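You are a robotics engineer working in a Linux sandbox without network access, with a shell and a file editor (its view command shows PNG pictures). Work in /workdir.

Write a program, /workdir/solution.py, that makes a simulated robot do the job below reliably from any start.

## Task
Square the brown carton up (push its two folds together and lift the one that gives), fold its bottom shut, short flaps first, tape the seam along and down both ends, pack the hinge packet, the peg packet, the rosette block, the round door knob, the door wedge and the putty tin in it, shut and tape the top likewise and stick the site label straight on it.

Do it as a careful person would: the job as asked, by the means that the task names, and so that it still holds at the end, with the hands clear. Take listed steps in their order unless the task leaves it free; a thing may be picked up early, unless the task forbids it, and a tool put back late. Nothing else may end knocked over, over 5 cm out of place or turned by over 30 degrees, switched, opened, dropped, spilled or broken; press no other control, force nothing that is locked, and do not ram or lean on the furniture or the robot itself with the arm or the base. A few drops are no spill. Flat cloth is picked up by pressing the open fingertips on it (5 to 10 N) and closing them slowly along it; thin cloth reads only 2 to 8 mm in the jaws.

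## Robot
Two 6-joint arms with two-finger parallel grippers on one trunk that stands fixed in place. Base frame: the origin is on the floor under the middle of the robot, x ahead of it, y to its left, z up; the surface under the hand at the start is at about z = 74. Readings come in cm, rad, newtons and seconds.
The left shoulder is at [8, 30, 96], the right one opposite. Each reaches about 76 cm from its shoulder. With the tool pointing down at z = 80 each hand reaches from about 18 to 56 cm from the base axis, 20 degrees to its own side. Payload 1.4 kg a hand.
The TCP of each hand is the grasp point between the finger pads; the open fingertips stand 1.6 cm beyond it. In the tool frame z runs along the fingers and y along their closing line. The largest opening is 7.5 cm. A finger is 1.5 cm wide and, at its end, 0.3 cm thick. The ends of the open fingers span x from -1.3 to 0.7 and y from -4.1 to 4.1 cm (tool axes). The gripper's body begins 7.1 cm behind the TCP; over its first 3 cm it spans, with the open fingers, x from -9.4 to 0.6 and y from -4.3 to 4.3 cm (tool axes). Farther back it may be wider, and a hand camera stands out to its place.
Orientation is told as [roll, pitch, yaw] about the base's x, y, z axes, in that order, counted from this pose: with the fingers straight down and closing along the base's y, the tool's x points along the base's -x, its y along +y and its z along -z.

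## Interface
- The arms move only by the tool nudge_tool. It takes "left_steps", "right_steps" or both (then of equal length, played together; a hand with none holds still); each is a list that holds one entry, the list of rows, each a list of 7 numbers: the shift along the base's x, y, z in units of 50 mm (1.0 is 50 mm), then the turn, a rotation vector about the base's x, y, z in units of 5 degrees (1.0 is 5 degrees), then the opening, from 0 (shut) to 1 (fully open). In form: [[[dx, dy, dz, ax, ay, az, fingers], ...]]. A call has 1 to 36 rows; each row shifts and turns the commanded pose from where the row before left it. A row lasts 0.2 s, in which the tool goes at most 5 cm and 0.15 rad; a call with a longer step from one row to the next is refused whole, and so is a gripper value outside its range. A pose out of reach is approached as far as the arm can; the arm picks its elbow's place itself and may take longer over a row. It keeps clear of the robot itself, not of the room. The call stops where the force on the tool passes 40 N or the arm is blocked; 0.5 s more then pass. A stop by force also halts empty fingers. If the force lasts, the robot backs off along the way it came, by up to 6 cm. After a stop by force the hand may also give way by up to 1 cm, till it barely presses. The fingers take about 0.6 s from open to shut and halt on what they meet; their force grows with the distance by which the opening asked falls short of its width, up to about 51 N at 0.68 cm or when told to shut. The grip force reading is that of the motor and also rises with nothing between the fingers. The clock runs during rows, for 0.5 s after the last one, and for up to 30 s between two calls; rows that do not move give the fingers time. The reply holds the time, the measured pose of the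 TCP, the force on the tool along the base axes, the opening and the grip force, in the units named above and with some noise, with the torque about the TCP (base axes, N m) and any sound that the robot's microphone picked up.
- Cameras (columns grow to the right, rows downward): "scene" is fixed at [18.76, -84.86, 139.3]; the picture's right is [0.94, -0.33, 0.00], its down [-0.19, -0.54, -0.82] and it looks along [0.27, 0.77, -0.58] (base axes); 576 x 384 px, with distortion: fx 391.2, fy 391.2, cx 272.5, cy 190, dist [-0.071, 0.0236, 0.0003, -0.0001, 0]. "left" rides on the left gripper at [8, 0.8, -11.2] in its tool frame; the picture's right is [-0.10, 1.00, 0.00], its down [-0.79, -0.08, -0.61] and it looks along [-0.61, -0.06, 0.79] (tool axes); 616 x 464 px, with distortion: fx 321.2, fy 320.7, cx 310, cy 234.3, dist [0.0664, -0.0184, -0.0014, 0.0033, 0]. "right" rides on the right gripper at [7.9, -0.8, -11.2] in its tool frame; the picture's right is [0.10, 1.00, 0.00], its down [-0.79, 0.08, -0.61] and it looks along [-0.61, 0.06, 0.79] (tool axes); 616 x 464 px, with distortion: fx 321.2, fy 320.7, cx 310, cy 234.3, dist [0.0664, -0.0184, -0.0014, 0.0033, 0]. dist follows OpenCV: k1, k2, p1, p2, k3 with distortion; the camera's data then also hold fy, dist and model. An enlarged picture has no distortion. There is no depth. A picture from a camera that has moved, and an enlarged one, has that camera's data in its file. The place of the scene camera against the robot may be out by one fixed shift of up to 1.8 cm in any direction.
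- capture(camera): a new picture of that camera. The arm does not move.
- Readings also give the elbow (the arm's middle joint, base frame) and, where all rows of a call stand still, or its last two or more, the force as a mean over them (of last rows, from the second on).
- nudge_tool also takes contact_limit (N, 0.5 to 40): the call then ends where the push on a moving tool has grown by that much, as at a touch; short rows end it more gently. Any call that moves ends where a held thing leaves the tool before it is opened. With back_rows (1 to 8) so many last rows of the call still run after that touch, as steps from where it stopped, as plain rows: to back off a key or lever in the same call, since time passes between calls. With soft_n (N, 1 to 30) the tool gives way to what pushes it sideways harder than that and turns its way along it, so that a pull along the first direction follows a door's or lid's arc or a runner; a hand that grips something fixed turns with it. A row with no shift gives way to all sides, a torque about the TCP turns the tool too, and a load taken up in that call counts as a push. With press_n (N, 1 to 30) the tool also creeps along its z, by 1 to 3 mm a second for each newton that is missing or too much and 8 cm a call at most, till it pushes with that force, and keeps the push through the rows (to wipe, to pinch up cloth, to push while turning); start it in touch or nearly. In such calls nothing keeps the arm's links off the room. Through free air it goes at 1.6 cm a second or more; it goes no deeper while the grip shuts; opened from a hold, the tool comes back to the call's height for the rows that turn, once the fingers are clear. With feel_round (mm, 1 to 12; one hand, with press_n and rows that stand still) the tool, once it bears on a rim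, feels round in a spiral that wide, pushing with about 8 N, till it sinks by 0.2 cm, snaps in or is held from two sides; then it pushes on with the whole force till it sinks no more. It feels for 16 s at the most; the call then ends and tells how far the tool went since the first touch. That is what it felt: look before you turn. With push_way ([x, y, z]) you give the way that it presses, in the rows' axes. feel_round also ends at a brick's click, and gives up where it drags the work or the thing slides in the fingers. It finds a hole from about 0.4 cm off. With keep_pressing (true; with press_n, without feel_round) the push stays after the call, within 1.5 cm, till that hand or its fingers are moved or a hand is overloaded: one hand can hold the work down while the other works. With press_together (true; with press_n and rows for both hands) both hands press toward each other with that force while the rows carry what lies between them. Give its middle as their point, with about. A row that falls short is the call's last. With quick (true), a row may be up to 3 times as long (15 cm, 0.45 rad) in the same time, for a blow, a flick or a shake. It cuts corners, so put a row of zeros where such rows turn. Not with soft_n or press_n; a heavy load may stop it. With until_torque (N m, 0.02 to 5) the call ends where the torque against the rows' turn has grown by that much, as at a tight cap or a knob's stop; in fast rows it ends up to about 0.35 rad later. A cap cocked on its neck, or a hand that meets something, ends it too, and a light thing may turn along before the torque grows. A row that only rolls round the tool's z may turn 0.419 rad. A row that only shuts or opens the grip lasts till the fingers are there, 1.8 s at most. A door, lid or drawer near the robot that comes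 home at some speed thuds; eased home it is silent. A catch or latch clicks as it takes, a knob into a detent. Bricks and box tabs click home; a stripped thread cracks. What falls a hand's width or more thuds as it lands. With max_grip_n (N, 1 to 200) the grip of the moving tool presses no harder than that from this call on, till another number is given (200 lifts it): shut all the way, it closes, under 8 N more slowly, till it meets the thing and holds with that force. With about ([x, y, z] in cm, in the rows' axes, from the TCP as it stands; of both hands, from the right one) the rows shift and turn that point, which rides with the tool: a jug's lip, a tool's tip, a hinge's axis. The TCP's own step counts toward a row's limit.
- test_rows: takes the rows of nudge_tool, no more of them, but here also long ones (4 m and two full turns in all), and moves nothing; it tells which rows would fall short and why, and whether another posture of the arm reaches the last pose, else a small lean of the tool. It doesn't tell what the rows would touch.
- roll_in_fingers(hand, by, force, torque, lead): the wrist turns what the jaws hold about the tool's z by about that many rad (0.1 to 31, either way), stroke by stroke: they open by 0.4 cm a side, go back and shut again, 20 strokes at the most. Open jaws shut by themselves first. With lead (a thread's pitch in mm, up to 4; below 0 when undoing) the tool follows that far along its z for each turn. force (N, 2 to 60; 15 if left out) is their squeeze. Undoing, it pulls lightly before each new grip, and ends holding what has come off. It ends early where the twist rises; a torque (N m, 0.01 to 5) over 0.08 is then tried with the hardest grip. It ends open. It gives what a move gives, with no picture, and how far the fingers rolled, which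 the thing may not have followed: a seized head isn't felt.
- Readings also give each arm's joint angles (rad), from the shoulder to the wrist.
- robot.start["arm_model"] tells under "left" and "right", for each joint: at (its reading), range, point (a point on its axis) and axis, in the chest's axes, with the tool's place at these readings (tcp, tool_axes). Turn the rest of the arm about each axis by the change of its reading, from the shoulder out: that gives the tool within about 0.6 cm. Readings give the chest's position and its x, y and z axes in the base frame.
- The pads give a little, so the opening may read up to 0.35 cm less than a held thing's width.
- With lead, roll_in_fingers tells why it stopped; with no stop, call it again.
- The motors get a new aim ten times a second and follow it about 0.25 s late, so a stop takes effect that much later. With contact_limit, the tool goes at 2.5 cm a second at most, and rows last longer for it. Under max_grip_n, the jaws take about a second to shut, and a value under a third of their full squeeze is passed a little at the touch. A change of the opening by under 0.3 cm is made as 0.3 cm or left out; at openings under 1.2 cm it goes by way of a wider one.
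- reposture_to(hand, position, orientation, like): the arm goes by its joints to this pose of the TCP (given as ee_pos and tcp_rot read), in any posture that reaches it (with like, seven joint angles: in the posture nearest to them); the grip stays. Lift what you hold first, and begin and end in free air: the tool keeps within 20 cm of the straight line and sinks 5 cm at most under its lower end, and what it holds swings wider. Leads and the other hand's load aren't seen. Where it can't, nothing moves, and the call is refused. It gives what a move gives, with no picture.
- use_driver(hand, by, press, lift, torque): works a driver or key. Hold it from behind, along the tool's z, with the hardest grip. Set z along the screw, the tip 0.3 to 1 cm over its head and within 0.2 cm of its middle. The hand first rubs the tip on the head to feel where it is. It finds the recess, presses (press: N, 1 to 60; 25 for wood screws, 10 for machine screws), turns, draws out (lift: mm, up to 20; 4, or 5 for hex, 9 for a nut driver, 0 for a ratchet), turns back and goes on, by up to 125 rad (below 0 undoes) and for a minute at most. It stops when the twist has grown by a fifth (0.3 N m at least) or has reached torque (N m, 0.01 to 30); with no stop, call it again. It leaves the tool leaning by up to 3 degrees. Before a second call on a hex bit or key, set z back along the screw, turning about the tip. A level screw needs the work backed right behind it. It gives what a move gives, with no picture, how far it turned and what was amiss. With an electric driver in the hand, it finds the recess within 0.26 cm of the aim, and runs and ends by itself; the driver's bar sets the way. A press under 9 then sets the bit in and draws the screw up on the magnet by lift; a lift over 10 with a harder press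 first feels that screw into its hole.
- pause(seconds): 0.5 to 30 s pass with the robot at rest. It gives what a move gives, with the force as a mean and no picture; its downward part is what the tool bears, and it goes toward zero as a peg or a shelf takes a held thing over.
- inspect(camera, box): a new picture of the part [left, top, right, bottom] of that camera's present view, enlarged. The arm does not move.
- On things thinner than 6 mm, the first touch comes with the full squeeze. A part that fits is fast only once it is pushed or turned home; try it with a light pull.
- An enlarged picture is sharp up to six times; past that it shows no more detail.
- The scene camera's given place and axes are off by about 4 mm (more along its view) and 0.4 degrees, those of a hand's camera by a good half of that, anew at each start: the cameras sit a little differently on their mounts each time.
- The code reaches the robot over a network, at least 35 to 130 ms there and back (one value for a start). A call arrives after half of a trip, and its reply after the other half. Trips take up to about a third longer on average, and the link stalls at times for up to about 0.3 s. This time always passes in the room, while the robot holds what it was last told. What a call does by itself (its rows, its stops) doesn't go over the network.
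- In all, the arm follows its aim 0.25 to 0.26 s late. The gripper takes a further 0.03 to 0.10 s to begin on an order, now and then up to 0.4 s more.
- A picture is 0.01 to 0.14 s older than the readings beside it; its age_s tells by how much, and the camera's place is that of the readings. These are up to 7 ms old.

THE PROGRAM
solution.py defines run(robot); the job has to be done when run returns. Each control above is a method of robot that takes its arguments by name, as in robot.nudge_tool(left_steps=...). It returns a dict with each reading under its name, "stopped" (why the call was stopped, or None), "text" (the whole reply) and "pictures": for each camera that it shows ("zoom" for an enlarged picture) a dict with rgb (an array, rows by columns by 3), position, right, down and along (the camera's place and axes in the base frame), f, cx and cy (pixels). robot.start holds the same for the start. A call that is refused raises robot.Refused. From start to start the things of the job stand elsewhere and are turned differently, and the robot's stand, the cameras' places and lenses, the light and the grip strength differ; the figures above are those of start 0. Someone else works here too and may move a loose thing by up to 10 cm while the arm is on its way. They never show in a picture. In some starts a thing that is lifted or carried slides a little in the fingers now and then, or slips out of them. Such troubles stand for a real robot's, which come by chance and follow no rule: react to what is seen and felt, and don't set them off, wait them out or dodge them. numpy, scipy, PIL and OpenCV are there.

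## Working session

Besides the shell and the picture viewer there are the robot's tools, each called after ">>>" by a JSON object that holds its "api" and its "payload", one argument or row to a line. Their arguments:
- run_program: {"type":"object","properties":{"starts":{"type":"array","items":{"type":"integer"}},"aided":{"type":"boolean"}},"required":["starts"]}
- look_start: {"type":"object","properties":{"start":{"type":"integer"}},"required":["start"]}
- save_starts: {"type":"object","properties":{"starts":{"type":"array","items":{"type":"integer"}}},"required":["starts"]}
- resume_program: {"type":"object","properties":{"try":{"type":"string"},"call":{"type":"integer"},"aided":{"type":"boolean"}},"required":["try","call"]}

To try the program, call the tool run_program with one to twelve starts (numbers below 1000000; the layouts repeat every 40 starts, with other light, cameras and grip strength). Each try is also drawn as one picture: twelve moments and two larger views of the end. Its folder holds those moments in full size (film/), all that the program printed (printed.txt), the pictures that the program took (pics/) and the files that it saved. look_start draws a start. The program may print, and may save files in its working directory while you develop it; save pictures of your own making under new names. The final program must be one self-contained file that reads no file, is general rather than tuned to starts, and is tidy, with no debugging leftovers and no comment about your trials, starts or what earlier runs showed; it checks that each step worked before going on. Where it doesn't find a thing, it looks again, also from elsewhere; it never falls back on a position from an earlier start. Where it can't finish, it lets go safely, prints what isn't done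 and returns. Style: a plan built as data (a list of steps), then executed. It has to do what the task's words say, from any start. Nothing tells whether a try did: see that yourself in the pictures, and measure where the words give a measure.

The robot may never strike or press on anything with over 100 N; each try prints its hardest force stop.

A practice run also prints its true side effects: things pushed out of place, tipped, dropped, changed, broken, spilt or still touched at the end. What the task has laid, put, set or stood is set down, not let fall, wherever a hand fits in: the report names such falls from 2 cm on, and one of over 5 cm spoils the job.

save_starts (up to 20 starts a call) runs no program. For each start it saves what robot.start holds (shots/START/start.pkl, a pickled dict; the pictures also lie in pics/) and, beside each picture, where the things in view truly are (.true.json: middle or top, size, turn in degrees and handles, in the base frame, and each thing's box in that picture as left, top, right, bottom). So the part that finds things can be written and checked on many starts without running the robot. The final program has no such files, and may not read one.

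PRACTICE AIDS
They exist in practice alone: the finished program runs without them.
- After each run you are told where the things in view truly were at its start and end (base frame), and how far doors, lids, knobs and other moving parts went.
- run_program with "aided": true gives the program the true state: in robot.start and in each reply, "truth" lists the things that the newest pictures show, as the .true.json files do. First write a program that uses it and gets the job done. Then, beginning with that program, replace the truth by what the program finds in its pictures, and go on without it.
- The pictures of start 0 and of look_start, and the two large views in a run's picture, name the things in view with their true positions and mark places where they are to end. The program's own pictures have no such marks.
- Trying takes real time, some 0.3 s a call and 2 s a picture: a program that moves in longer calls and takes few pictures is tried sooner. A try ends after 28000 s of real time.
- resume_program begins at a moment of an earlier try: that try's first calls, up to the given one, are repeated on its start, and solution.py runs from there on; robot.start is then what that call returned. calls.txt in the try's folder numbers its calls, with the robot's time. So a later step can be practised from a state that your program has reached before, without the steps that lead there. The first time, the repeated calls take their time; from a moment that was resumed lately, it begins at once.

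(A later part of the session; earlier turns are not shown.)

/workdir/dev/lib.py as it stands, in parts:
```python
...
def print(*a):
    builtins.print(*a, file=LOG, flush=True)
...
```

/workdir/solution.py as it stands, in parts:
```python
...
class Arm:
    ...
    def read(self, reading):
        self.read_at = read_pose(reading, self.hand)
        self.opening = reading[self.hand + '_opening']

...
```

```bash
cd /workdir; cat src/e_carton.py
```

```text
# ---------------------------------------------------------------- making up the carton

def reach(hand, poses):
    return min(joints(hand, *pose[:2])[1] for pose in poses)


def first_in_reach(hand, options, poses_of):
    """The first option whose poses are well within reach, or else the best one."""
    return max(options, key=lambda option: min(0.15, reach(hand, poses_of(option))))


def squaring_place(bot):
    """Where the flat carton leaves the right hand room beside the feeder and the left one room before the robot."""
    least = bot.things['feeder'].centre[1] + 39
    y = np.clip(bot.things['carton'].place[1] - 4, max(-7, least), max(1, least))
    return vec(max(45.5, bot.known['edges'][0] + 17), y, TABLE)


def track_of(bot):
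    """The flat carton on its way to lying straight at the squaring place."""
    flat = bot.things['carton']
    shift = bot.known['squaring place'] - flat.place
    return [flat.but(place=flat.place + shift * share, yaw=flat.yaw * (1 - share)) for share in line(0, 1, 7)]


def at_fold(hand, flat, touch, away=0.0, up=0.0):
    """The pose of shut fingertips at a fold of the flat carton, for a touch (how far along the fold, lean, roll)."""
    along, lean, roll = touch
    R = rpy(SIDE[hand] * roll, -lean, flat.yaw)
    return tip(flat.place + flat.axes @ vec(0.7 + up, SIDE[hand] * (LONG + SHORT + 0.5 + away), along), R), R


def slide_flat(bot):
    """Nips the flat carton lightly by its two folds and slides it to the squaring place."""
    def plan():
        track, blocks = track_of(bot), blocks_of(bot, 'carton')

        @cache
        def merit(hand, touch):
            poses = [at_fold(hand, track[0], touch, 1, up) for up in (0, 2, 5)] + [at_fold(hand, flat, touch) for flat in track[3::3]]
            free = min(clearance(bot, hand, pose, 0, blocks, -1) for pose in poses)
            on_table = min(p[0] for p, _ in poses) - bot.known['edges'][0] - 2
            return min(free, on_table, 1.0) + 10 * min(0.15, reach(hand, poses)) - abs(touch[0]) / 50 - touch[1] / 200 - abs(touch[2]) / 200

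        choices = [{h: max(((along, lean, roll) for lean in (15, 25, 35, 45) for roll in (0, 12, -12)), key=lambda t: merit(h, t))
                    for h in HANDS} for along in range(-9, 10, 3)]
        touch = max(choices, key=lambda choice: sum(merit(*pair) for pair in choice.items()))
        note('touch', touch, [merit(*pair) for pair in touch.items()])
        return {h: (*at_fold(h, track[0], touch[h], 1, 5), 1) for h in HANDS}, track, touch

    _, track, touch = approach(bot, 'carton', plan)
    bot.both(lambda h: [(None, None, 0), at_fold(h, track[0], touch[h], 1, 1)], step=1.2, settle=2)
    bot.both(lambda h: [at_fold(h, track[0], touch[h], 1)], step=0.4)
    bot.feel_down(*HANDS)
    low = {h: np.clip(bot.arm[h].pose()[0][2] - at_fold(h, track[0], touch[h])[0][2], -1.3, 0.8) + 0.25 for h in HANDS}
    note('low', low); show(bot, 'low')

    def stage(hand, flat, push=0.0, away=0.0, up=0.0):
        return *at_fold(hand, flat, touch[hand], away, low[hand] + up), 0, -push * SIDE[hand] * flat.axes[:, 1]

    bot.both(lambda h: [stage(h, track[0], away=1), stage(h, track[0]), stage(h, track[0], 3)], step=0.5)
    spy(bot, 'nip', HANDS)
    bot.both(lambda h: [stage(h, flat, 3) for flat in track[1:]], step=0.8, rest=1)
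    spy(bot, 'slid', HANDS)
    bot.both(lambda h: [stage(h, track[-1]), stage(h, track[-1], away=0.6, up=1), stage(h, track[-1], away=0.6, up=5)], step=1.5)
    bot.things['carton'] = track[-1]
    find(bot, 'carton')


def bring_carton(bot):
    """Brings the flat carton to lie straight where both hands have room to work on it."""
    for _ in range(5):
        flat = bot.things['carton']
        if abs(flat.yaw) < 7 and norm(flat.place - bot.known['squaring place']) < 2:
            return
        slide_flat(bot)
    raise Trouble('the flat carton is out of the way of the hands')


def prong(flat, angle, R, depth, push=0.0, down=0.0):
    """The pose at which the lower of the open right fingers bears the right fold, raised by an angle."""
    right = -flat.axes[:, 1]
    up, out = right * cos(angle) + Z * sin(angle), right * sin(angle) - Z * cos(angle)
    hinge = flat.place + (LONG + SHORT * sin(flat.skew)) * right + CARD * Z
    corner = hinge + CARD * out + 2 * SHORT * up + 2 * flat.axes[:, 2]
    slope = max(angle, 60)
    return tip(corner - depth * (right * cos(slope) + Z * sin(slope)) + 2.5 * R[:, 1], R), R, 5 / 7.5, -push * right - down * Z


def on_ledge(flat, lean, out, z):
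    """The pose of the shut left fingers at the ledge where the lower long flap of the flat carton stands out."""
    R = turn(Z, flat.yaw) @ turn(Y, -lean) @ rpy(0, 0, -90)
    p = flat.place - (1.5 + SHORT * sin(flat.skew)) * flat.axes[:, 1] + (WALL + FLAP + 0.15 + out) * flat.axes[:, 2]
    return tip(level(p, z), R), R


def press_ledge(bot, flat):
    """From a touch of the table: goes in just over the lower flap till it meets the upper one, presses down and leans back."""
    def stage(lean, out, z, push=NONE):
        return *on_ledge(flat, lean, out, table + z), 0, push

    table, height = bot.left.tips()[2], 0.68
    for _ in range(4):
        bot.go('left', stage(18, 1.3, 0.8), stage(18, 0.9, height), step=0.5, settle=2)
        bot.go('left', stage(18, -0.7, height), step=0.5)
        note('ledge', table - TABLE, bot.left.tips()[2] - table)
        bot.go('left', stage(18, -0.7, 0.35, -5 * Z), step=0.3)
        sunk = bot.left.tips()[2] - table
        note('pressed', sunk)
        if 0.08 < sunk < 0.55:
            return bot.go('left', stage(33, -0.8, 0.4, -10 * Z - 2 * flat.axes[:, 2]), turn_step=0.07)
        height -= np.sign(sunk - 0.3) * 0.17
        bot.go('left', stage(18, -0.3, 1.6), stage(18, 1.3, 1.6), step=0.8)
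    raise Trouble('the fingertip does not find the edge of the lower flap')


def square_up(bot):
    """Pushes the right fold of the flat carton toward the left one, lifts it and bends the walls past square.

    A left fingertip holds the other side down, by the ledge where the lower long flap stands out.
    """
    def plan():
        flat = bot.things['carton']
        right, start = -flat.axes[:, 1], 90 + flat.skew
        forks = [turn(Z, flat.yaw) @ turn(X, 30) @ rpy(0, pitch) for pitch in range(-12, -56, -6)]
        RR = first_in_reach('right', forks, lambda R: [prong(flat, angle, R, 2.2) for angle in (40, 90, 139)])
        fold = prong(flat, start, RR, 0.2 + start / 20)[0]
        return dict(left=(*on_ledge(flat, 18, 1.3, TABLE + 6), 1), right=(fold + 1.5 * right + 6 * Z, RR, 1)), flat, fold

    hover, flat, fold = approach(bot, 'carton', plan)
    right, start, R = -flat.axes[:, 1], 90 + flat.skew, hover['right'][1]
    beside = fold + 1.5 * right
    bot.move([(*hover['left'][:2], 0), on_ledge(flat, 18, 1.3, TABLE + 1)], [(*hover['right'][:2], 5 / 7.5), (beside + Z,)], step=1.2, settle=1)
    bot.move([on_ledge(flat, 18, 1.3, TABLE)], [(beside - 0.3 * Z,)], step=0.4)
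    bot.feel_down(*HANDS)
    low = (bot.right.pose()[0][2] - fold[2] + 0.15) * Z
    note('low', low[2], np.degrees(np.arcsin(R[0, 2])))
    press_ledge(bot, flat)
    bot.go('right', (beside + low, None, None, NONE), (fold + low,), (None, None, None, -4 * right), step=0.6)
    note('at fold', bot.right.pose()[0] - fold - low)
    rising = [prong(flat, angle, R, 0.2 + angle / 20, 4.5 - angle / 25) for angle in line(start, 40, 5)]
    bot.go('right', *[(p + low, *rest) for p, *rest in rising], step=0.8)
    spy(bot, '40')
    bot.go('right', *[prong(flat, angle, R, 2.2, 2.5) for angle in (55, 72, 90)], step=1.5)
    spy(bot, '90')
    bot.go('right', *[prong(flat, angle, R, 2.2, 2, down) for angle, down in ((105, 1), (120, 2), (132, 4), (139, 5))], step=1.5, rest=2)
    spy(bot, '139')
    bot.go('right', *[prong(flat, angle, R, 2.2) for angle in (125, 110, 95, 80)], step=1)
    p = prong(flat, 72, R, 1.2)[0]
    bot.move([(None, None, None, NONE), on_ledge(flat, 33, 1.5, TABLE + 3.5), on_ledge(flat, 33, 2, TABLE + 12)],
             [(p,), (p + 3 * right + 5 * Z,)], step=2)
    bot.things['carton'] = flat.but(place=flat.place + (SHORT * sin(flat.skew) + 1.5) * right, skew=-10.0)
    require(find(bot, 'carton', 'skew').skew > -30, 'the carton has not stayed open')


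def pinch(bot, *hands):
    """Shuts the fingers on a flap; where they halt early, they get a second and a third go."""
    for _ in range(3):
        bot.move(**{h: [(None, None, 0)] for h in hands}, rest=2)
        loose = [h for h in hands if bot.arm[h].opening > 0.6]
        if not loose:
            break
        note('loose', bot.left.opening, bot.right.opening)
        bot.move(**{h: [(None, None, min(1, bot.arm[h].opening / 7.5 + 0.15))] for h in loose}, rest=1)
    require(all(0.1 < bot.arm[h].opening < 1.2 for h in hands), 'a flap is not in the fingers')


def stand_up(bot):
    """Takes the lying carton by the flap of its roof, swings it upright clear of the table and stands it at the work place."""
    box, place = bot.things['carton'], bot.known['work place']
    up, along, toward = box.axes.T
    depth = WALL + 0.35 if box.lower[0] > 45 else WALL + FLAP + 0.15
    start = box.centre + (SHORT + 0.1) * (up * cos(box.skew) + along * sin(box.skew)) + 10.9 * toward
    end = place + (SHORT + 0.1) * turn(Z, box.skew) @ X

    def poses(hand, bearing):
        def stage(angle, lift):
            share = max(0, angle - 20) / 70
            F = turn(Z, box.yaw * (1 - share)) @ turn(Y, max(angle, 20))
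            height = TABLE + (10.9 + depth) * sin(angle) + (start[2] - TABLE) * cos(angle) + lift
            p = level((start - 1.5 * toward) * (1 - share) + end * share, height)
            return p + 4 * side * F @ Y, frame(F @ vec(cos(bearing), -side * sin(bearing), 0), side * F @ Z)

        side = SIDE[hand]
        at, (p, R) = (start + 4 * side * along, stage(0, 0)[1]), stage(90, -0.3)
        return dict(hover=[(at[0] + 4.8 * toward, at[1])], at=[at, (at[0] + 2 * Z, at[1]), stage(16, 1.2)],
                    swing=[stage(angle, 2.5) for angle in (26, 45, 60, 75, 90)], down=[(p, R)],
                    away=[(p + vec(-0.7, 2 * side, 5), turn(Y, -20) @ R), (p + vec(-10, 16 * side, 7), turn(Y, -25) @ R)])

    def merit(option):
        hand, way = option[0], poses(*option)
        free = min(clearance(bot, hand, pose, 5, blocks_of(bot, 'carton'), -1) for pose in way['hover'] + way['at'])
        return min(0.12, reach(hand, sum(way.values(), []))) + 0.1 * min(0.8, free) - abs(option[1] - 50) / 5000

    hand, bearing = max(((h, bearing) for h in HANDS for bearing in (40, 50, 60)), key=merit)
    way = poses(hand, bearing)
    note('grip', hand, bearing, merit((hand, bearing)))
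    travel(bot, **{hand: (*way['hover'][0], 0.7)})
    bot.go(hand, way['at'][0], step=2)
    spy(bot, 'at')
    bot.go(hand, (*way['at'][1], 0.45), way['at'][2], step=1, rest=1)
    pinch(bot, hand)
    spy(bot, 'pinch')
    bot.arm[hand].hold('carton')
    bot.go(hand, *way['swing'], step=2, rest=2)
    spy(bot, 'hang')
    bot.go(hand, *way['down'], step=0.8, settle=1)
    spy(bot, 'down')
    bot.arm[hand].hold(None)
    bot.go(hand, (None, None, 0.8), rest=3)
    bot.go(hand, *way['away'], step=1.5)
    bot.things['carton'] = box.but(place=place, yaw=0.0, pitch=0.0)
    find(bot, 'carton', 'skew')


def true_up(bot):
    """Pinches both short flaps, racks the walls past square and back, and breaks the creases of these flaps."""
    box, place = bot.things['carton'], bot.known['work place']
    height = box.centre[2] + 10.6

    def grip(hand, place, yaw, skew, up=0.0):
        return level(place + turn(Z, yaw) @ Y * LONG * SIDE[hand], height + up), rpy(0, -33, yaw + skew)

    def bent(hand, roll):
        (p, R), F = grip(hand, place, 0, 0), turn(X, roll)
        crease = level(p, box.centre[2] + WALL - 0.2)
        return crease + F @ (p - crease), F @ R

    travel(bot, **{h: (*grip(h, box.place, box.yaw, box.skew, 6), 1) for h in HANDS})
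    bot.both(lambda h: [grip(h, box.place, box.yaw, box.skew)], step=2.5)
    pinch(bot, *HANDS)
    bot.both(lambda h: [grip(h, place, -15, 45)])
    spy(bot, 'racked')
    bot.both(lambda h: [(*grip(h, place, 0, 0), 0, -2.5 * Z)], settle=0)
    for side in (1, -1):
        bot.both(lambda h: [bent(h, side * angle * (1 if SIDE[h] == side else 0.7)) for angle in (14, 28, 40, 20, 0)], step=1.5)
        spy(bot, 'creased')
    bot.both(lambda h: [(None, None, 0.6, NONE)], rest=2)
    bot.both(lambda h: [grip(h, place, 0, 0, 6)])
    bot.things['carton'] = box.but(place=place, yaw=0.0, skew=0.0, upper=(15, 15, 0, 0))
    require(abs(find(bot, 'carton', 'skew').skew) < 9, 'the carton is not square')


def fold_short_flaps(bot, depth, hold):
    """Folds both short flaps at once, far enough past shut that they spring back to lie level."""
    box = bot.things['carton']

    def stage(hand, angle, push=0.0, away=0.0):
        out = box.axes[:, 1] * SIDE[hand]
        R = end_on(out, np.interp(angle, [0, 90, 130, 160], [50, 45, 35, 12]))
        face = out * cos(angle) + Z * sin(angle)
        p = box.centre + out * (LONG + 0.15 + away) + Z * (WALL - 0.2) + 6.2 * (Z * cos(angle) - out * sin(angle))
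        return tip(p, R), R, 1, -push * face

    travel(bot, **{h: stage(h, 0, away=3)[:3] for h in HANDS})
    bot.both(lambda h: [stage(h, angle, 5.5 * min(1, angle / 45)) for angle in np.linspace(10, depth, 10)], step=1.5)
    bot.wait(hold)
    spy(bot, 'over')
    bot.both(lambda h: [stage(h, angle) for angle in (130, 110, 90, 70, 45)], step=1.5)
    leaning = box.upper[2:] * bot.known.pop('jammed', False)
    bot.things['carton'] = box.but(upper=(88, 88, *leaning))
    require(min(find(bot, 'carton', 'skew', 'short flaps').upper[:2]) > 60, 'the short flaps have sprung back')
    bot.things['carton'], bot.known['taped'] = bot.things['carton'].but(upper=(90, 90, *leaning)), False


def fold_long_flaps(bot):
    """Bends both long flaps by their ends. The right fingers come to lie on the near flap, which frees the left hand
    to straddle the seam and hold both flaps shut."""
    box = bot.things['carton']
    goal = box.but(place=taping_place(bot), yaw=0.0, skew=0.0, upper=[90] * 4)
    shift = goal.place + 1.2 * X - box.place

    def stage(hand, angle, opening, push=0.0, share=1.0, back=0.0, up=0.0, roll=None, tilt=0.0):
        F = turn(Z, box.yaw + (goal.yaw - box.yaw) * share)
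        out, side = F @ Y * SIDE[hand], -F @ X * SIDE[hand]
        lean, end, radius = {'left': (72, 9.8, 5.6), 'right': (60, 8.5, 6.0)}[hand]
        face = side * cos(angle) + Z * sin(angle)
        R = turn(np.cross(side, Z), angle if roll is None else roll) @ end_on(out, lean + tilt)
        R = turn(Z, SIDE[hand] * max(0, -SIDE[hand] * heading(F @ X) - 3)) @ R
        p = box.centre + shift * share + Z * (WALL + 0.15) + side * SHORT + out * (end + back)
        p = p + (radius + up) * (Z * cos(angle) - side * sin(angle)) + CARD / 2 * face
        return tip(p, R), R, opening / 7.5, -push * face

    def straddle(angle, push=0.0, up=0.0):
        half, R = np.interp(angle, [66, 90], [3.75, 2.7]), turn(Y, np.interp(angle, [62, 80], [-7, 0])) @ end_on(Y, 40)
        p = goal.centre + vec(0, 6, WALL + CARD + (SHORT + 0.1 - half) * cos(angle) / sin(angle) + up)
        return tip(p, R), R, half / 3.75, -push * Z

    start = dict(zip(HANDS, np.clip(box.upper[2:], 0, 38)))
    travel(bot, **{h: stage(h, angle, 6, share=0, back=4, up=2 - angle / 19, roll=max(angle, 15 * (h == 'right')))[:3]
                   for h, angle in start.items()})
    bot.both(lambda h: [stage(h, start[h], 6, share=0)], settle=1)
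    pinch(bot, *HANDS)
    bot.things['carton'] = goal.but(upper=(90, 90, 45, 45))
    spy(bot, 'pinch')
    bot.both(lambda h: [stage(h, max(angle, start[h]), 0, push, share) for angle, push, share in
                        ((0, 0, 0.4), (12, 4, 0.5), (24, 6, 0.6), (36, 6, 0.8), (48, 5, 1))], step=1.5)
    spy(bot, '48')
    if max(bot.left.opening, bot.right.opening) > 0.75:
        bot.things['carton'], bot.known['jammed'] = goal.but(upper=(82, 82, 12, 12)), True
        raise Trouble('a short flap stands in the way of the long ones')
    bot.go('left', stage('left', 58, 0, 7, roll=56), stage('left', 68, 0, 8, roll=58), step=1.5)
    spy(bot, 'near')
    bot.go('right', stage('right', 56, 0, 7), stage('right', 63, 0, 10), step=1.5)
    spy(bot, 'trap')
    bot.move([stage('left', 63, 1.0, roll=56), stage('left', 63, 1.0, back=3, roll=50, tilt=2)], [stage('right', 63, 0, 13)], step=1.2)
    spy(bot, 'out')
    bot.go('left', stage('left', 35, 3, back=3, up=4, roll=15, tilt=-15), straddle(60, up=4.8), step=3)
    bot.go('left', straddle(60, up=1.2), straddle(62, 6), straddle(66, 15), step=1)
    spy(bot, 'straddle'); note('   height', bot.left.tips() - goal.centre - (WALL + CARD) * Z, bot.right.opening)
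    require(bot.left.tips()[2] > goal.centre[2] + WALL + CARD + 0.2, 'the fingers have missed a long flap')
    bot.go('right', stage('right', 63, 0.9, 2), stage('right', 63, 0.9, back=4.5), stage('right', 50, 0.9, back=6, up=3, tilt=-8), step=1.5)
    spy(bot, 'right out')
    bot.go('left', straddle(73, 15), straddle(81, 16), straddle(90, 19), step=1)
    bot.things['carton'] = goal
    looks = (watch(bot, 'carton', ['right'], aside) for aside in (0, 25, -25))
    require(any(refit(bot, 'carton', views, ['skew'], least=0.05) for views in looks), 'the long flaps are not shut')
```

```bash
cd /workdir; grep -n "FAILED\|^== \|!!" runs/115_start25/log.txt | cut -c1-200 | head -40; sed -n 128,140p runs/115_start25/calls.txt | cut -c1-260; cat dev/aid.py | head -150
```

```text
1:== 0 calibrate t=51.1 call=35 cpu=9 mb=322
4:== 1 take_stock t=51.1 call=35 cpu=42 mb=406
11:== 2 park_gun t=107.5 call=51 cpu=3 mb=451
12:== 3 clear_work_place t=107.5 call=51 cpu=0 mb=451
26:== 4 bring_carton t=137.7 call=65 cpu=5 mb=496
36:== 5 square_up t=180.7 call=89 cpu=4 mb=508
43:== 6 stand_up t=207.3 call=101 cpu=3 mb=508
48:== 7 true_up t=231.3 call=113 cpu=3 mb=508
51:== 8 fold_short_flaps t=249.6 call=120 cpu=2 mb=508
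59:   !! t=272 stopped in row 2 (left hand): the force on the tool passed its limit at 40 N (the readings are from after the stop); the commanded pose is now the measured one || stopped in row 2 (left
60:FAILED in 9 fold_long_flaps t=272 call=133 Trouble('a move was stopped')  | send:294 < send:2458 < move:338 < go:376 < fold_long_flaps:1531
64:== -1 recover t=288.9 call=141 cpu=2 mb=508
74:== 9 fold_long_flaps t=318.8 call=156 cpu=1 mb=508
78:== 12 fetch_gun t=336.3 call=167 cpu=1 mb=508
81:== 13 drop_gun t=386.4 call=193 cpu=1 mb=508
86:   !! t=406 heard: thud || 
93:   !! t=424 heard: thud || 
100:   !! t=444 heard: thud, thud || 
109:   !! t=471 heard: thud || 
116:   !! t=491 heard: thud || 
125:== 14 drop_items t=521.3 call=291 cpu=5 mb=508
126:== 15 let_go t=527.6 call=302 cpu=0 mb=508
128 261.6 s nudge_tool
129 263.1 s nudge_tool
130 265.1 s nudge_tool
131 268.0 s nudge_tool
132 270.8 s nudge_tool
133 271.7 s nudge_tool
134 271.8 s capture
135 273.3 s pause
136 274.7 s nudge_tool
137 277.4 s nudge_tool
138 278.6 s nudge_tool
139 280.6 s nudge_tool
140 286.3 s nudge_tool


# ================================================================ DEV ONLY
import builtins, resource, copy, glob, pickle, time, traceback
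np.set_printoptions(precision=2, suppress=True, linewidth=170, legacy='1.25')
DRY = globals().get('DRY', False)
LOG = open('log.txt', 'w'); LAG = open('lag.txt', 'w')
import sys, types
SOL = sys.modules['sol'] = types.ModuleType('sol')
for _c in (Thing, Carton, Label): _c.__module__ = 'sol'; setattr(SOL, _c.__name__, _c)
def note(*a):
    builtins.print(*[round(float(v), 2) if isinstance(v, (float, np.floating)) else v for v in a], file=LOG, flush=True)
class Proxy:
    def __init__(s, robot):
        s.robot, s.start, s.Refused = robot, robot.start, robot.Refused
        s.truth, s.fresh, s.calls, s.last, s.t, s.reply = {}, {}, 0, 0, robot.start['t'], robot.start
        s.take(robot.start)
    def take(s, r):
        if r.get('truth'):
            s.fresh = {t['name']: t for t in r['truth']}; s.truth.update(s.fresh)
        if 'left_ee_pos' in r:
            s.t, s.last, s.reply = r['t'], s.calls, r
            odd = [l for l in r['text'].split('\n') if l and not l.startswith(('t:', 'left_', 'right_', 'chest', 'stops so far', 'left joints allow', 'right joints allow'))]
            if odd: note('   !! t=%.0f' % s.t, ' | '.join(odd)[:240], '||', r['stopped'] or '')
        return r
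    def __getattr__(s, name):
        def call(**k):
            try: r = getattr(s.robot, name)(**k)
            except s.Refused as e: note('   !! REFUSED', name, str(e)[:200]); raise
            s.calls += 1
            return s.take(r)
        return call
VIEWS = []
class DevBot(Bot):
    def look(b, camera):
        v = Bot.look(b, camera)
        v.truth, v.t, v.tag, v.sum = b.robot.fresh, b.robot.t, b.known.get('tag'), int(v.rgb.sum())
        VIEWS.append(v)
        if 'survey' not in b.known and len(VIEWS) > 22: VIEWS[:-30] = [o if isinstance(o, dict) else light(o) for o in VIEWS[:-30]]
        for old in VIEWS[22:-8]: getattr(old, 'maps', {}).clear()
        return v
    def send(b, goals):
        b.goal = {h: g[-1] for h, g in goals.items()}
        return Bot.send(b, goals)
    def take(b, reply):
        Bot.take(b, reply)
        for h, (p, R, _) in getattr(b, 'goal', {}).items() if not DRY else ():
            a = b.arm[h]; d, r = norm(p - a.read_at[0]), np.degrees(norm(rotvec(R @ a.read_at[1].T)))
            if d > 2.5 or r > 6 or reply['stopped']: builtins.print(b.robot.calls, f"t={reply['t']:.1f}", b.known.get('tag'), h, f'dp={d:.1f} dR={r:.1f}', np.degrees(joints(h, p, R)[0] - joints(h, *a.read_at)[0]).round(1), np.degrees(joints(h, p, R)[0]).round(), reply[h + '_contact_force'], (reply['stopped'] or '')[:60], file=LAG, flush=True)
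        return reply
    def solve(b, hand, p, R, opening):
        if DRY: DRY(b, hand, p, R, opening)
        return Bot.solve(b, hand, p, R, opening) if not DRY else joints(hand, p, R)[0]
def show(b, tag='', hands=HANDS):
    if DRY: return
    for h in hands:
        a = b.arm[h]; p, R = a.pose(); r = b.robot.reply
        note(f"[{tag}] t={b.robot.t:.0f} {h[0]} p={p.round(1)} dp={(p - a.aim[0]).round(1)} dR={np.degrees(rotvec(R @ a.aim[1].T)).round(0)} P={a.felt().round(1)} op={a.opening} q={np.degrees(a.angles()).round().astype(int)} lag={np.degrees(joints(h, *a.sent)[0] + a.offset - a.angles()).round().astype(int)}")
def light(v):
    if isinstance(v, dict): return v
    w = copy.copy(v); w.rgb = w.free = w.maps = None; w.shape = v.rgb.shape if v.rgb is not None else v.shape
    return w.__dict__
class Stop(BaseException): pass
class Merit(float): pass
_merit_of = merit_of
def merit_of(*a):
    m = Merit(_merit_of(*a)); m.parts = np.round(a[:3], 2); return m
def dev_play(robot, plan, attempts=3):
    global ATTEMPTS, recover
    ATTEMPTS = attempts
    P = Proxy(robot); b = DevBot(P); first = [0]; snaps = {}
    if P.t > .2:
        found = [(abs(t - P.t) + sum(norm(v['at'][h] - b.arm[h].read_at[0]) for h in HANDS), -i, t, f)
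                 for i, f in enumerate(sorted(glob.glob('/workdir/runs/*/index.pkl'))) for t, v in pickle.load(open(f, 'rb')).items()]
        gap, _, t, f = min(found); S = pickle.load(open(f.replace('index', 'state'), 'rb'))[t]
        note('resumed', f, t, gap, S['name'])
        for h in HANDS: b.arm[h].__dict__.update(S['arms'][h])
        b.known, first[0], P.calls, P.truth = S['known'], S['k'] + 1, S['call'], {**S['truth'], **P.truth}
        b.things, b.lost = S['things'], S.get('lost', {})
        first[0] = globals().get('FIRST', first[0]); b.known['mend'] = S['name'].startswith('FAILED')
    def snap(k, name):
        known = {n: v for n, v in b.known.items() if n not in ('survey', 'last views')}
        snaps[P.t] = copy.deepcopy(dict(at={h: b.arm[h].read_at[0] for h in HANDS}, arms={h: b.arm[h].__dict__ for h in HANDS}, known=known, things=b.things, lost=b.lost, k=k, name=name, call=P.last, truth=P.truth))
    def wrap_step(k, step, k0):
        def action(b, *args):
            b.known['tag'] = step.__name__; t0 = time.process_time(); first[0] = 0
            try: step(b, *args)
            except Exception as e:
                note('FAILED in', k, step.__name__, 't=%.0f call=%d' % (P.t, P.last), repr(e), '' if isinstance(e, Trouble) else traceback.format_exc()[-600:], '|', ' < '.join(f'{f.name}:{f.lineno}' for f in traceback.extract_tb(e.__traceback__)[:0:-1]))
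                if DRY: builtins.print('FAILED in', step.__name__, traceback.format_exc()[-700:] if not isinstance(e, Trouble) else e); raise Stop
                snap(k0[0] - 1, 'FAILED ' + step.__name__); show(b, 'fail'); P.capture(camera='scene')
                if not isinstance(e, (Trouble, P.Refused)) or P.t > globals().get('LIMIT', 3000): raise Stop
                raise
            note(f'== {k} {step.__name__} t={P.t:.1f} call={P.last} cpu={time.process_time() - t0:.0f} mb={resource.getrusage(0).ru_maxrss // 1024}')
            if DRY: DRY(b, None, step.__name__)
            elif k >= 0: snap(k, step.__name__)
        return action
    k, k0, plain = 0, [0], recover; recover = wrap_step(-1, plain, k0)
    try:
        for aim, steps in plan:
            k0[0] = k; wrapped = [((lambda b, c=c, i=k + i: i >= first[0] and c(b)), wrap_step(k + i, a, k0), *args) for i, (c, a, *args) in enumerate(steps)]
            k += len(steps)
            if k <= first[0]: continue
            if b.known.pop('mend', False): wrapped.insert(0, (lambda b, once=[1]: once and once.pop(), recover))
            trouble = carry_out(b, aim, wrapped)
            if trouble:
                note('GAVE UP', aim, repr(trouble))
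                if not isinstance(trouble, Doubt): break
        else: wrap_step(k, let_go, k0)(b); note('ALL DONE')
    except (Stop, Trouble): pass
    recover = plain
    if not DRY:
        pickle.dump(snaps, open('state.pkl', 'wb')); pickle.dump({t: dict(at=v['at']) for t, v in snaps.items()}, open('index.pkl', 'wb'))
        pickle.dump(dict(views=[light(v) for v in VIEWS], truth=P.truth, offset={h: b.arm[h].offset for h in HANDS}), open('views.pkl', 'wb'))
```

```bash
cd /workdir; sed -n 51,78p runs/115_start25/log.txt | cut -c1-330; cat runs/115_start25/lag.txt | grep -n "^13[0-9]"| cut -c1-250; git status 2>/dev/null | head -1; diff <(sed -n '/^def fold_long_flaps/,/^$/p' src_old3/e_carton.py) <(sed -n '/^def fold_long_flaps/,/^$/p' src/e_carton.py); python3 - <<'E'
import glob
L=open('/workdir/solution.py').read().split('\n')
print(L[1530])
E
```

```text
== 8 fold_short_flaps t=249.6 call=120 cpu=2 mb=508
   <pinch> t=258 xy=[39.5 -0.2] yaw=1 skew=-2 up=[96 96  0  0] lo=[0 0 0 0] op 0.28 0.26
   <48> t=260 xy=[40.9 -5.6] yaw=-1 skew=-2 up=[96 95 47 46] lo=[0 0 0 0] op 0.26 0.26
   <near> t=262 xy=[41.  -5.7] yaw=-1 skew=-2 up=[96 95 59 47] lo=[0 0 0 0] op 0.26 0.26
   <trap> t=263 xy=[40.9 -5.7] yaw=-1 skew=-2 up=[96 95 60 56] lo=[0 0 0 0] op 0.26 0.32
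   <out> t=265 xy=[40.8 -5.7] yaw=-1 skew=-2 up=[96 95 61 56] lo=[0 0 0 0] op 0.93 0.33
   <straddle> t=271 xy=[40.7 -5.6] yaw=-1 skew=-2 up=[96 95 61 56] lo=[0 0 0 0] op 7.5 0.31
   height [0.64 6.05 2.52] 0.31
   !! t=272 stopped in row 2 (left hand): the force on the tool passed its limit at 40 N (the readings are from after the stop); the commanded pose is now the measured one || stopped in row 2 (left hand): the force on the tool passed its limit at 40 N (the readings are from after the stop); the commanded pose is now the measured
FAILED in 9 fold_long_flaps t=272 call=133 Trouble('a move was stopped')  | send:294 < send:2458 < move:338 < go:376 < fold_long_flaps:1531
[fail] t=272 l p=[40.5  2.  95.9] dp=[0. 0. 0.] dR=[0. 0. 0.] P=[0. 0. 0.] op=7.5 q=[ 32  18  92  41  61 -51] lag=[0 0 0 0 0 0]
[fail] t=272 r p=[ 42.9 -14.7  94.5] dp=[0. 0. 0.] dR=[0. 0. 0.] P=[0. 0. 0.] op=0.84 q=[  6   2 149 -35  34 -84] lag=[0 0 0 0 0 0]
   seen xy=[39.1 -4.2] yaw=-1 skew=-3 up=[90 90 45 36] m=0.10[  0.52   0.86 191.67] | err [0. 0.] -0 sk -0 fl [-6 -5  3  1] lo [1 0 0 0]
== -1 recover t=288.9 call=141 cpu=2 mb=508
   <pinch> t=299 xy=[39. -4.] yaw=-0 skew=-2 up=[96 95 37 36] lo=[1 0 0 0] op 0.26 0.28
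   <48> t=301 xy=[40.8 -4.7] yaw=0 skew=-0 up=[96 95 49 48] lo=[1 0 0 0] op 0.26 0.26
   <near> t=302 xy=[41.1 -4.9] yaw=-0 skew=-0 up=[96 95 60 48] lo=[1 0 0 0] op 0.28 0.26
   <trap> t=304 xy=[40.9 -5. ] yaw=-0 skew=-1 up=[96 95 62 57] lo=[1 0 0 0] op 0.28 0.31
   <out> t=306 xy=[39.9 -3.4] yaw=3 skew=-2 up=[95 95 68 63] lo=[1 0 0 0] op 1.1 0.26
   <straddle> t=311 xy=[39.4 -3.3] yaw=5 skew=-2 up=[95 95 72 66] lo=[0 0 0 0] op 7.5 0.28
   height [-0.56  6.51  1.5 ] 0.28
   <right out> t=314 xy=[38.8 -3.9] yaw=4 skew=-2 up=[95 95 80 64] lo=[1 0 0 0] op 7.5 0.88
   seen xy=[38.6 -4.4] yaw=3 skew=-1 up=[90 90 90 90] m=0.09[ 0.37  0.92 66.48] | err [-0.2 -0.6] -0 sk 1 fl [-5 -5  0  0] lo [1 0 0 0]
== 9 fold_long_flaps t=318.8 call=156 cpu=1 mb=508
   seen gun [ 32.6 -68.4] 19 m=0.08[ 0.42  0.81 65.18] | err [ 0.3 -0. ] 3
   seen gun [ 32.4 -68.2] 16 m=0.06[ 0.3   0.74 34.11] | err [0.2 0.1] -0
   <taken> t=335  centre err [-0.2  0.1  0. ] rot [-0.  0. -0.]
== 12 fetch_gun t=336.3 call=167 cpu=1 mb=508
13:130 t=265.1 fold_long_flaps right dp=10.6 dR=20.1 [ 1.3  4.5  5.2 11.5  0.7 -1.4] [  8.   5. 152. -21.  35. -83.] [2.3, -5.3, 23.9] 
14:132 t=270.8 fold_long_flaps left dp=8.5 dR=17.3 [-0.5  6.1  3.8  6.9  2.4  0.8] [ 32.  23.  95.  50.  64. -47.] [-4.4, 1.8, 16.7] 
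15:133 t=271.7 fold_long_flaps right dp=8.4 dR=13.4 [ -8.2 -15.3 -14.8  45.9   2.5  -7.7] [ -1. -13. 134.  11.  37. -93.] [0.0, -0.3, 2.8] stopped in row 2 (left hand): the force on the tool passed i
16:135 t=273.3 recover right dp=8.3 dR=13.2 [ -8.2 -15.2 -14.7  46.1   2.5  -8.3] [ -1. -13. 134.  11.  37. -93.] [0.6, -0.1, 1.6] 
    bot.go('right', stage('right', 63, 0.9, 2), stage('right', 63, 0.9, back=4.5), stage('right', 50, 0.9, back=6, up=3, tilt=-8), step=1.5)
```

```bash
cd /workdir; ls runs | sed 's/_.*//' | sort -u | tr '\n' ' '; grep -h "FAILED" runs/1[01]*/log.txt | cut -c1-190 | awk '{$1="";$2="";print}' | sort | uniq -c | sort -rn | head -50; cat dev/truth.py | head -80
```

```text
002 003 004 005 006 007 008 009 010 011 012 013 014 015 016 017 018 019 020 021 022 023 024 025 026 027 028 029 030 031 032 033 034 035 036 037 038 039 040 041 042 043 044 045 046 047 048 049 050 051 052 053 054 055 056 057 058 059 060 061 062 063 064 065 066 067 068 069 070 071 072 073 074 075 076 077 078 079 080 081 082 083 084 085 086 087 088 089 090 091 092 093 094 095 096 097 098 099 100 101 102 103 104 105 106 107 108 109 110 111 112 113 115       1   9 fold_long_flaps t=272 call=133 Trouble('a move was stopped') | send:294 < send:2458 < move:338 < go:376 < fold_long_flaps:1531
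      1   9 fold_long_flaps t=268 call=125 Trouble('a move was stopped') | send:294 < send:2435 < move:338 < go:370 < fold_long_flaps:1519
      1   56 press_label t=1264 call=598 Doubt('the label is not straight') | require:38 < press_label:2248
      1   54 take_label t=1486 call=690 Trouble('the label is not in the fingers') | take_label:2136
      1   53 return_gun t=1182 call=592 Trouble('the gun has slipped from the fingers') | lose:313 < send:293 < send:2450 < move:338 < go:376 < lay_gun:1700 < return_gun:1747
      1   53 lay_label t=1151 call=553 Trouble('the label is not where it should be') | sight_label:2141 < lay_label:2171
      1   53 lay_label t=1122 call=534 Trouble('the label is not where it should be') | sight_label:2141 < lay_label:2171
      1   53 lay_label t=1092 call=513 Trouble('the label is not where it should be') | sight_label:2141 < lay_label:2171
      1   5 square_up t=311 call=159 Trouble('the fingertip does not find the edge of the lower flap') | press_ledge:1328 < square_up:1352
      1   5 square_up t=229 call=149 Trouble('the fingertip does not find the edge of the lower flap') | press_ledge:1322 < square_up:1345
      1   5 square_up t=204 call=105 Trouble('the carton has not stayed open') | require:38 < square_up:1367
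      1   5 square_up t=147 call=71 Trouble('the right hand cannot reach [50. -6. 97.]') | require:38 < solve:350 < solve:2459 < move:330 < square_up:1364
      1   47 fetch_gun t=1405 call=721 Trouble('a move was stopped') | send:294 < send:2417 < move:338 < go:370 < take_gun:1668 < fetch_gun:1723
      1   4 bring_carton t=202 call=96 Trouble('the carton is not found') | require:38 < find:1181 < approach:1209 < shove_right:1251 < bring_carton:1289
      1   4 bring_carton t=140 call=67 Trouble('the left hand cannot reach [ 35. -11. 76.]') | require:38 < solve:350 < solve:2459 < move:330 < go:376 < shove_ahead:1277 < bring_carton:128
      1   4 bring_carton t=112 call=52 Trouble('the left hand cannot reach [ 33. -13. 76.]') | require:38 < solve:350 < solve:2459 < move:330 < go:376 < shove_ahead:1275 < bring_carton:128
      1   39 lay_tape t=968 call=420 Trouble('the gun has slipped from the fingers') | lose:302 < send:293 < send:2402 < move:327 < travel:832 < lay_tape:1799
      1   39 lay_tape t=1002 call=460 Trouble('the tape does not stick') | lay_tape:1806
      1   38 fetch_gun t=1045 call=537 Trouble('the gun has slipped from the fingers') | lose:313 < send:293 < send:2435 < move:338 < go:370 < take_gun:1678 < fetch_gun:1724
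      1   35 fold_long_flaps t=962 call=439 Trouble('a short flap stands in the way of the long ones') | fold_long_flaps:1507
      1   35 fold_long_flaps t=941 call=440 Trouble('a flap is not in the fingers') | require:38 < pinch:1371 < fold_long_flaps:1497
      1   35 fold_long_flaps t=933 call=420 Trouble('a short flap stands in the way of the long ones') | fold_long_flaps:1507
      1   35 fold_long_flaps t=915 call=426 Trouble('a flap is not in the fingers') | require:38 < pinch:1371 < fold_long_flaps:1497
      1   35 fold_long_flaps t=901 call=455 Trouble('the left hand cannot reach [44. 9. 91.]') | require:33 < solve:340 < solve:2395 < move:314 < travel:826 < fold_long_flaps:1479
      1   35 fold_long_flaps t=888 call=412 Trouble('a flap is not in the fingers') | require:38 < pinch:1371 < fold_long_flaps:1497
      1   35 fold_long_flaps t=887 call=447 Trouble('the left hand cannot reach [51. 9. 97.]') | require:33 < solve:340 < solve:2395 < move:314 < travel:826 < fold_long_flaps:1479
      1   35 fold_long_flaps t=886 call=416 Trouble('a short flap stands in the way of the long ones') | fold_long_flaps:1507
      1   35 fold_long_flaps t=872 call=440 Trouble('a move was stopped') | send:289 < send:2386 < move:322 < fold_long_flaps:1491
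      1   35 fold_long_flaps t=858 call=397 Trouble('a short flap stands in the way of the long ones') | fold_long_flaps:1507
      1   35 fold_long_flaps t=858 call=397 Trouble('a short flap stands in the way of the long ones') | fold_long_flaps:1505
      1   35 fold_long_flaps t=812 call=393 Trouble('a short flap stands in the way of the long ones') | fold_long_flaps:1507
      1   35 fold_long_flaps t=1087 call=466 Trouble('a short flap stands in the way of the long ones') | fold_long_flaps:1507
      1   35 fold_long_flaps t=1049 call=481 Trouble('the left hand cannot reach [42. 12. 91.]') | require:38 < solve:345 < solve:2411 < move:319 < travel:832 < fold_long_flaps:1487
      1   35 fold_long_flaps t=1034 call=473 Trouble('the left hand cannot reach [42. 12. 91.]') | require:38 < solve:345 < solve:2411 < move:319 < travel:832 < fold_long_flaps:1487
      1   35 fold_long_flaps t=1010 call=443 Trouble('a short flap stands in the way of the long ones') | fold_long_flaps:1507
      1   33 pack_one t=940 call=506 Trouble('the putty tin has slipped from the fingers') | lose:313 < send:293 < send:2450 < move:338 < go:376 < take:1988 < put_in:2038 < pack_one:2118
      1   33 pack_one t=782 call=400 Trouble('the putty tin cannot be taken as it lies now') | require:33 < plan:1928 < approach:1185 < take:1931 < set_by:1978 < bring_nearer:2035 < pack_on
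      1   33 pack_one t=1092 call=573 Trouble('the putty tin does not stay in one place') | approach:1208 < drag:2049 < bring_nearer:2064 < pack_one:2086
      1   33 pack_one t=1036 call=536 Trouble('a move was stopped') | send:294 < send:2417 < settle:367 < move:340 < go:370 < take:1956 < set_by:2001 < bring_nearer:2063 < pack_one:2086
      1   31 probe t=944 call=542 Trouble('the left hand cannot reach [60. 30. 82.]') | require:38 < solve:350 < solve:2444 < move:330 < go:370 < probe:2598
      1   31 pack_one t=948 call=530 Trouble('the rosette block is not in the fingers') | require:38 < require_hold:1951 < take:1968 < put_in:2023 < pack_one:2103
      1   31 pack_one t=918 call=510 Trouble('the rosette block is not in the fingers') | require:38 < require_hold:1951 < take:1968 < put_in:2023 < pack_one:2103
      1   31 pack_one t=756 call=375 Trouble('the peg packet has slipped from the fingers') | lose:313 < send:293 < send:2435 < move:338 < travel:837 < approach:1201 < put_in:2024 < pack_on
      1   31 pack_one t=754 call=388 Trouble('a move was stopped') | send:294 < send:2417 < move:338 < go:370 < drag:2052 < bring_nearer:2064 < pack_one:2086
      1   31 pack_one t=679 call=330 Trouble('the peg packet cannot be taken as it lies now') | require:33 < plan:1928 < approach:1192 < take:1931 < set_by:1978 < bring_nearer:2035 < pack_o
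      1   31 pack_one t=654 call=330 Trouble('a move was stopped') | send:294 < send:2417 < move:338 < go:370 < drag:2052 < bring_nearer:2064 < pack_one:2086
      1   31 pack_one t=654 call=319 Trouble('the peg packet cannot be taken as it lies now') | require:33 < plan:1928 < approach:1185 < take:1931 < put_in:1993 < pack_one:2055
      1   31 pack_one t=631 call=309 Trouble('the peg packet is not in the fingers') | require:33 < require_hold:1921 < take:1938 < put_in:1993 < pack_one:2055
      1   31 pack_one t=626 call=312 Trouble('a move was stopped') | send:294 < send:2417 < move:338 < go:370 < drag:2052 < bring_nearer:2064 < pack_one:2086
      1   30 pack_one t=810 call=437 Trouble('the hinge packet has slipped from the fingers') | lose:313 < send:293 < send:2435 < move:338 < travel:837 < approach:1201 < put_in:2024 < pack_


# ================================================================ DEV: truth stand-ins
def true_carton(P, like):
    return true_carton_(P.fresh, like) or true_carton_(P.truth, like)
def true_carton_(T, like):
    """Carton from the truth, labelled like the expected one."""
    T = {tuple(n.split()[2:]): t for n, t in T.items() if n.startswith('brown carton') and 'inside' not in n}
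    sk = [t['now'] if 'back' not in n else 180 - t['now'] for n, t in T.items() if n[-1:] == ('wall',)]
    skew = (np.mean(sk) if sk else like.skew + 90) - 90
    names = ('left', 'right', 'front', 'back')
    ang = lambda end: [T[(w, end, 'flap')]['now'] if (w, end, 'flap') in T else np.nan for w in names]
    c = Carton((0, 0), 0, 0, skew, np.nan_to_num(ang('bottom')), np.nan_to_num(ang('top')))
    own = c.own_panels().mean(1)
    keys = [('left', 'wall'), ('right', 'wall'), (), ('back', 'wall')] + [(w, e, 'flap') for e in ('bottom', 'top') for w in names]
    use = [i for i, k in enumerate(keys) if k in T]
    if len(use) < 3: return None
    A, B = own[use], np.array([T[keys[i]]['centre'] for i in use])
    C = Rotation.align_vectors(B - B.mean(0), A - A.mean(0))[0].as_matrix(); m = B.mean(0) - C @ A.mean(0)
    best = None
    for F, order in ((np.eye(3), [0, 1, 2, 3]), (np.diag([-1., -1, 1]), [1, 0, 3, 2]), (np.diag([-1., 1, -1]), [0, 1, 3, 2]), (np.diag([1., -1, -1]), [1, 0, 2, 3])):
        fit = np.trace(like.axes.T @ C @ F)
        if best is None or fit > best[0]: best = (fit, F, order)
    _, F, order = best; C = C @ F; flip = F[2, 2] < 0
    up, lo = [np.array(ang(e))[order] for e in (('top', 'bottom') if flip else ('bottom', 'top'))]
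    out = Carton(m, heading(C[:, 1]) - 90, like.pitch, -skew if flip else skew, np.where(np.isnan(up), like.upper, up), np.where(np.isnan(lo), like.lower, lo))
    out.yaw = wrap(out.yaw)
    return out, m[2] - out.centre[2], np.degrees(norm(rotvec(out.axes.T @ C)))
def tell(c, dz=0, tilt=0):
    return f'xy={c.place[:2].round(1)} yaw={c.yaw:.0f} skew={c.skew:.0f} up={c.upper.round().astype(int)} lo={c.lower.round().astype(int)}' + (f' DZ={dz:.1f} TILT={tilt:.0f}' if abs(dz) > .3 or tilt > 2.5 else '')
def spy(bot, tag, hands=()):
    if DRY: return
    r = true_carton(bot.robot, bot.things['carton']) if bot.robot.truth else None
    note(f'   <{tag}> t={bot.robot.t:.0f}', tell(to_robot(bot, r[0]), *r[1:]) if r else '', 'op', bot.left.opening, bot.right.opening)
    if hands: show(bot, tag, hands)
ALIAS = {'gun': 'blue tape gun', 'feeder': 'site label'}
def true_thing(T, name):
    t = T.get(ALIAS.get(name, name))
    if not t: return None
    p = vec(*t['centre'])
    if name == 'feeder': return Thing(SIZES[name], p + turn(Z, t['yaw'] + 90) @ X, t['yaw'] + 90, name=name)
    return Thing(SIZES[name], p, t['yaw'], t['foot_top_z'][0], name=name)
def to_robot(bot, t):
    tf = bot.known.get('tf', NONE); F = turn(Z, tf[2])
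    if isinstance(t, Carton): return t.but(place=F @ t.place + vec(*tf[:2], 0), yaw=t.yaw + tf[2])
    return Thing(t.size, F @ t.centre + vec(*tf[:2], 0), t.yaw + tf[2], t.foot, t.name)
def seen(bot, name, thing, merit, views=()):
    for v in views: v.expect, v.found, v.name = bot.things[name], thing, name
    s, P = '', bot.robot
    if name == 'carton':
        r = true_carton(P, thing) if P.truth else None
        if not r and 'brown carton' in P.truth and not views:
            c = P.truth['brown carton']; r = Carton(vec(*c['centre']) + 8.5 * turn(Z, c['yaw']) @ X, c['yaw'] + 90, -90, -88), 0, 0
        if r and 'tf' not in bot.known:
            d = wrap(thing.yaw - r[0].yaw); bot.known['tf'] = np.r_[(thing.place - turn(Z, d) @ r[0].place)[:2], d]; note('tf', bot.known['tf'], 'edges', np.round(bot.known['edges']))
        if r:
            t = to_robot(bot, r[0]); s = f' | err {(thing.place - t.place)[:2].round(1)} {wrap(thing.yaw - t.yaw):.0f} sk {thing.skew - t.skew:.0f} fl {(thing.upper - t.upper).round().astype(int)} lo {t.lower.round().astype(int)}' + (f' DZ={r[1]:.1f} TILT={r[2]:.0f}' if abs(r[1]) > .3 or r[2] > 2.5 else '')
        return note(f'   seen {tell(thing).split(" lo=")[0]} m={merit:.2f}{getattr(merit, "parts", "")}{s}')
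    t = true_thing(P.truth, name)
    if t:
        t = to_robot(bot, t); e = thing.centre - t.centre; a = wrap(thing.yaw - t.yaw, TURNS.get(name, 360) or 1e-3); s = f' | err {e[:2].round(1)} {a:.0f}'
        if not views and norm(e) < 1 and abs(a) < 5 and merit > 0.03: return
    elif not views and merit > 0.03: return
    note(f'   seen {name} {thing.centre[:2].round(1)} {thing.yaw:.0f} m={merit:.2f}{getattr(merit, "parts", "")}{s}')
def spy_gun(bot, tag):
    if DRY or 'blue tape gun' not in bot.robot.truth: return
    g = bot.robot.truth['blue tape gun']; tf = bot.known['tf']; M = lambda p: turn(Z, tf[2]) @ vec(*p) + vec(*tf[:2], 0); c = M(g['centre']); fresh = '' if 'blue tape gun' in bot.robot.fresh else 'STALE'
    if 'gun' in bot.things: return note(f'   <{tag}>', fresh, 'off', (c - bot.things['gun'].centre).round(1), 'yaw', wrap(g['yaw'] + tf[2] - bot.things['gun'].yaw), 'tilt', g['tilt'])
    p, R = bot.right.pose(); shift, axes = bot.known['gun in hand']; G = R @ axes; o = p + R @ shift
    d = M(g['handles'][0]) - c; r = np.cross(unit(G @ vec(-9.3, -1.74, 0)), unit(d)); true = c + spin(r) @ G @ ROLLER
    t = true_carton(bot.robot, bot.things['carton']); box = to_robot(bot, t[0]); top = level(box.centre, bot.things['carton'].centre[2]) + (WALL + CARD) * Z
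    note(f'   <{tag}> t={bot.robot.t:.0f}', fresh, 'centre err', (G.T @ (c - o)).round(1), 'rot', np.degrees(G.T @ r).round(), *(('roller', (box.axes.T @ (true - top)).round(1), 'P', bot.right.felt().round(), tell(to_robot(bot, t[0]), *t[1:])) if G[2, 0] < -.7 else ()))
def spy_item(bot, name, tag, want):
    P = bot.robot
    if DRY or name not in P.truth: return
    t = to_robot(bot, true_thing(P.truth, name)); F = want.axes if TURNS[name] else np.eye(3)
    note(f'   <{tag}> t={P.t:.0f}', name[:5], '' if name in P.fresh else 'STALE', 'err', ((t.centre - want.centre) @ np.eye(3))[:2].round(1), 'dz', t.foot - want.foot, 'yaw', round(wrap(t.yaw - want.yaw, TURNS[name] or 1e-3)), 'tilt', P.truth[name].get('tilt'), 'op', bot.left.opening)
def spy_label(bot, tag, box=None):
    if DRY: return
    P = bot.robot
```

```bash
cd /workdir; for d in runs/{09[5-9],10?,11?}_start*; do f=$d/log.txt; [ -f $f ] || continue; r=$(grep -c "^resumed" $f); e=$(grep -c "ALL DONE" $f); l=$(grep "^== " $f | tail -1 | awk '{print $3}'); g=$(grep -c "GAVE UP" $f); n=$(grep -c "press_label" $f); [ $r = 0 ] && [ $n != 0 ] && echo -n "$(basename $d | sed 's/_start/:/')($g) "; done; echo; cat dev/x2.py; cat dev/ed.py; cat dev/s.sh dev/l.sh dev/d.sh
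```

```text
100:10(0) 100:4(0) 100:5(0) 101:16(0) 101:18(0) 101:19(0) 101:41(0) 101:46(0) 107:42(0) 107:43(0) 107:47(0) 107:48(0) 107:52(0) 107:53(0) 111:82(0) 111:87(0) 111:89(0) 111:90(0) 111:91(0) 111:94(0) 111:95(0) 111:99(0) 113:20(0) 113:23(0) 113:24(0) 113:26(0) 
def run(robot): dev_play(robot, PLAN)
def sub(f,*pairs):
    f='/workdir/'+f if '/' in f else '/workdir/src/'+f; s=open(f).read()
    for a,b in zip(pairs[::2],pairs[1::2]):
        assert s.count(a)==1,(f,a,s.count(a)); s=s.replace(a,b)
    open(f,'w').write(s)
def redo(f,name,text):
    """replace a top-level def"""
    import re
    f='/workdir/'+f if '/' in f else '/workdir/src/'+f; s=open(f).read(); m=re.search(r'^(def|class) '+name+r'\b.*?(?=^\S|\Z)',s,re.S|re.M); assert m,name
    tail=s[m.end():]; open(f,'w').write(s[:m.start()]+text.strip('\n')+('\n\n\n' if tail else '\n')+tail)
#!/bin/bash
cd /workdir/runs; n=${1:-$(ls | tail -1 | cut -c1-3)}; for d in ${n}_*; do echo "$d $(grep '^==' $d/log.txt | tail -1) $(grep -h 'FAILED\|ALL DONE' $d/log.txt | sed "s,Trouble,,; s,| *require:[0-9]* <,<,; s,:[0-9]*,,g" | cut -c1-150)"; done
#!/bin/bash
# dev/l.sh [run number] [from pattern] : logs of the last run
cd /workdir/runs; n=${1:-$(ls | tail -1 | cut -c1-3)}; for d in ${n}_*; do echo "#### $d"; if [ -n "$2" ]; then sed -n "/$2/,\$p" $d/log.txt; else cat $d/log.txt; fi | grep -v '^   !! t=[0-9]* heard: rip || *$' | cut -c1-${W:-230}; done
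#!/bin/bash
cd /workdir; (python3 dev/dry.py ${X:-dev/x2.py} ${1:-0 1 2 3 4 5 6 7 8} > tmp/d1.txt 2>&1 & python3 dev/dry.py ${X:-dev/x2.py} ${2:-9 11 12 13 14 15 16 17 18} > tmp/d2.txt 2>&1; wait); cat tmp/d1.txt tmp/d2.txt | grep -E "^ +[0-9]+ |FAILED|Error" | cut -c1-170 | uniq | sort -k2,2 -s | awk '{c[$2]++; if (c[$2]<=18) print}' | head -${N:-70}
```

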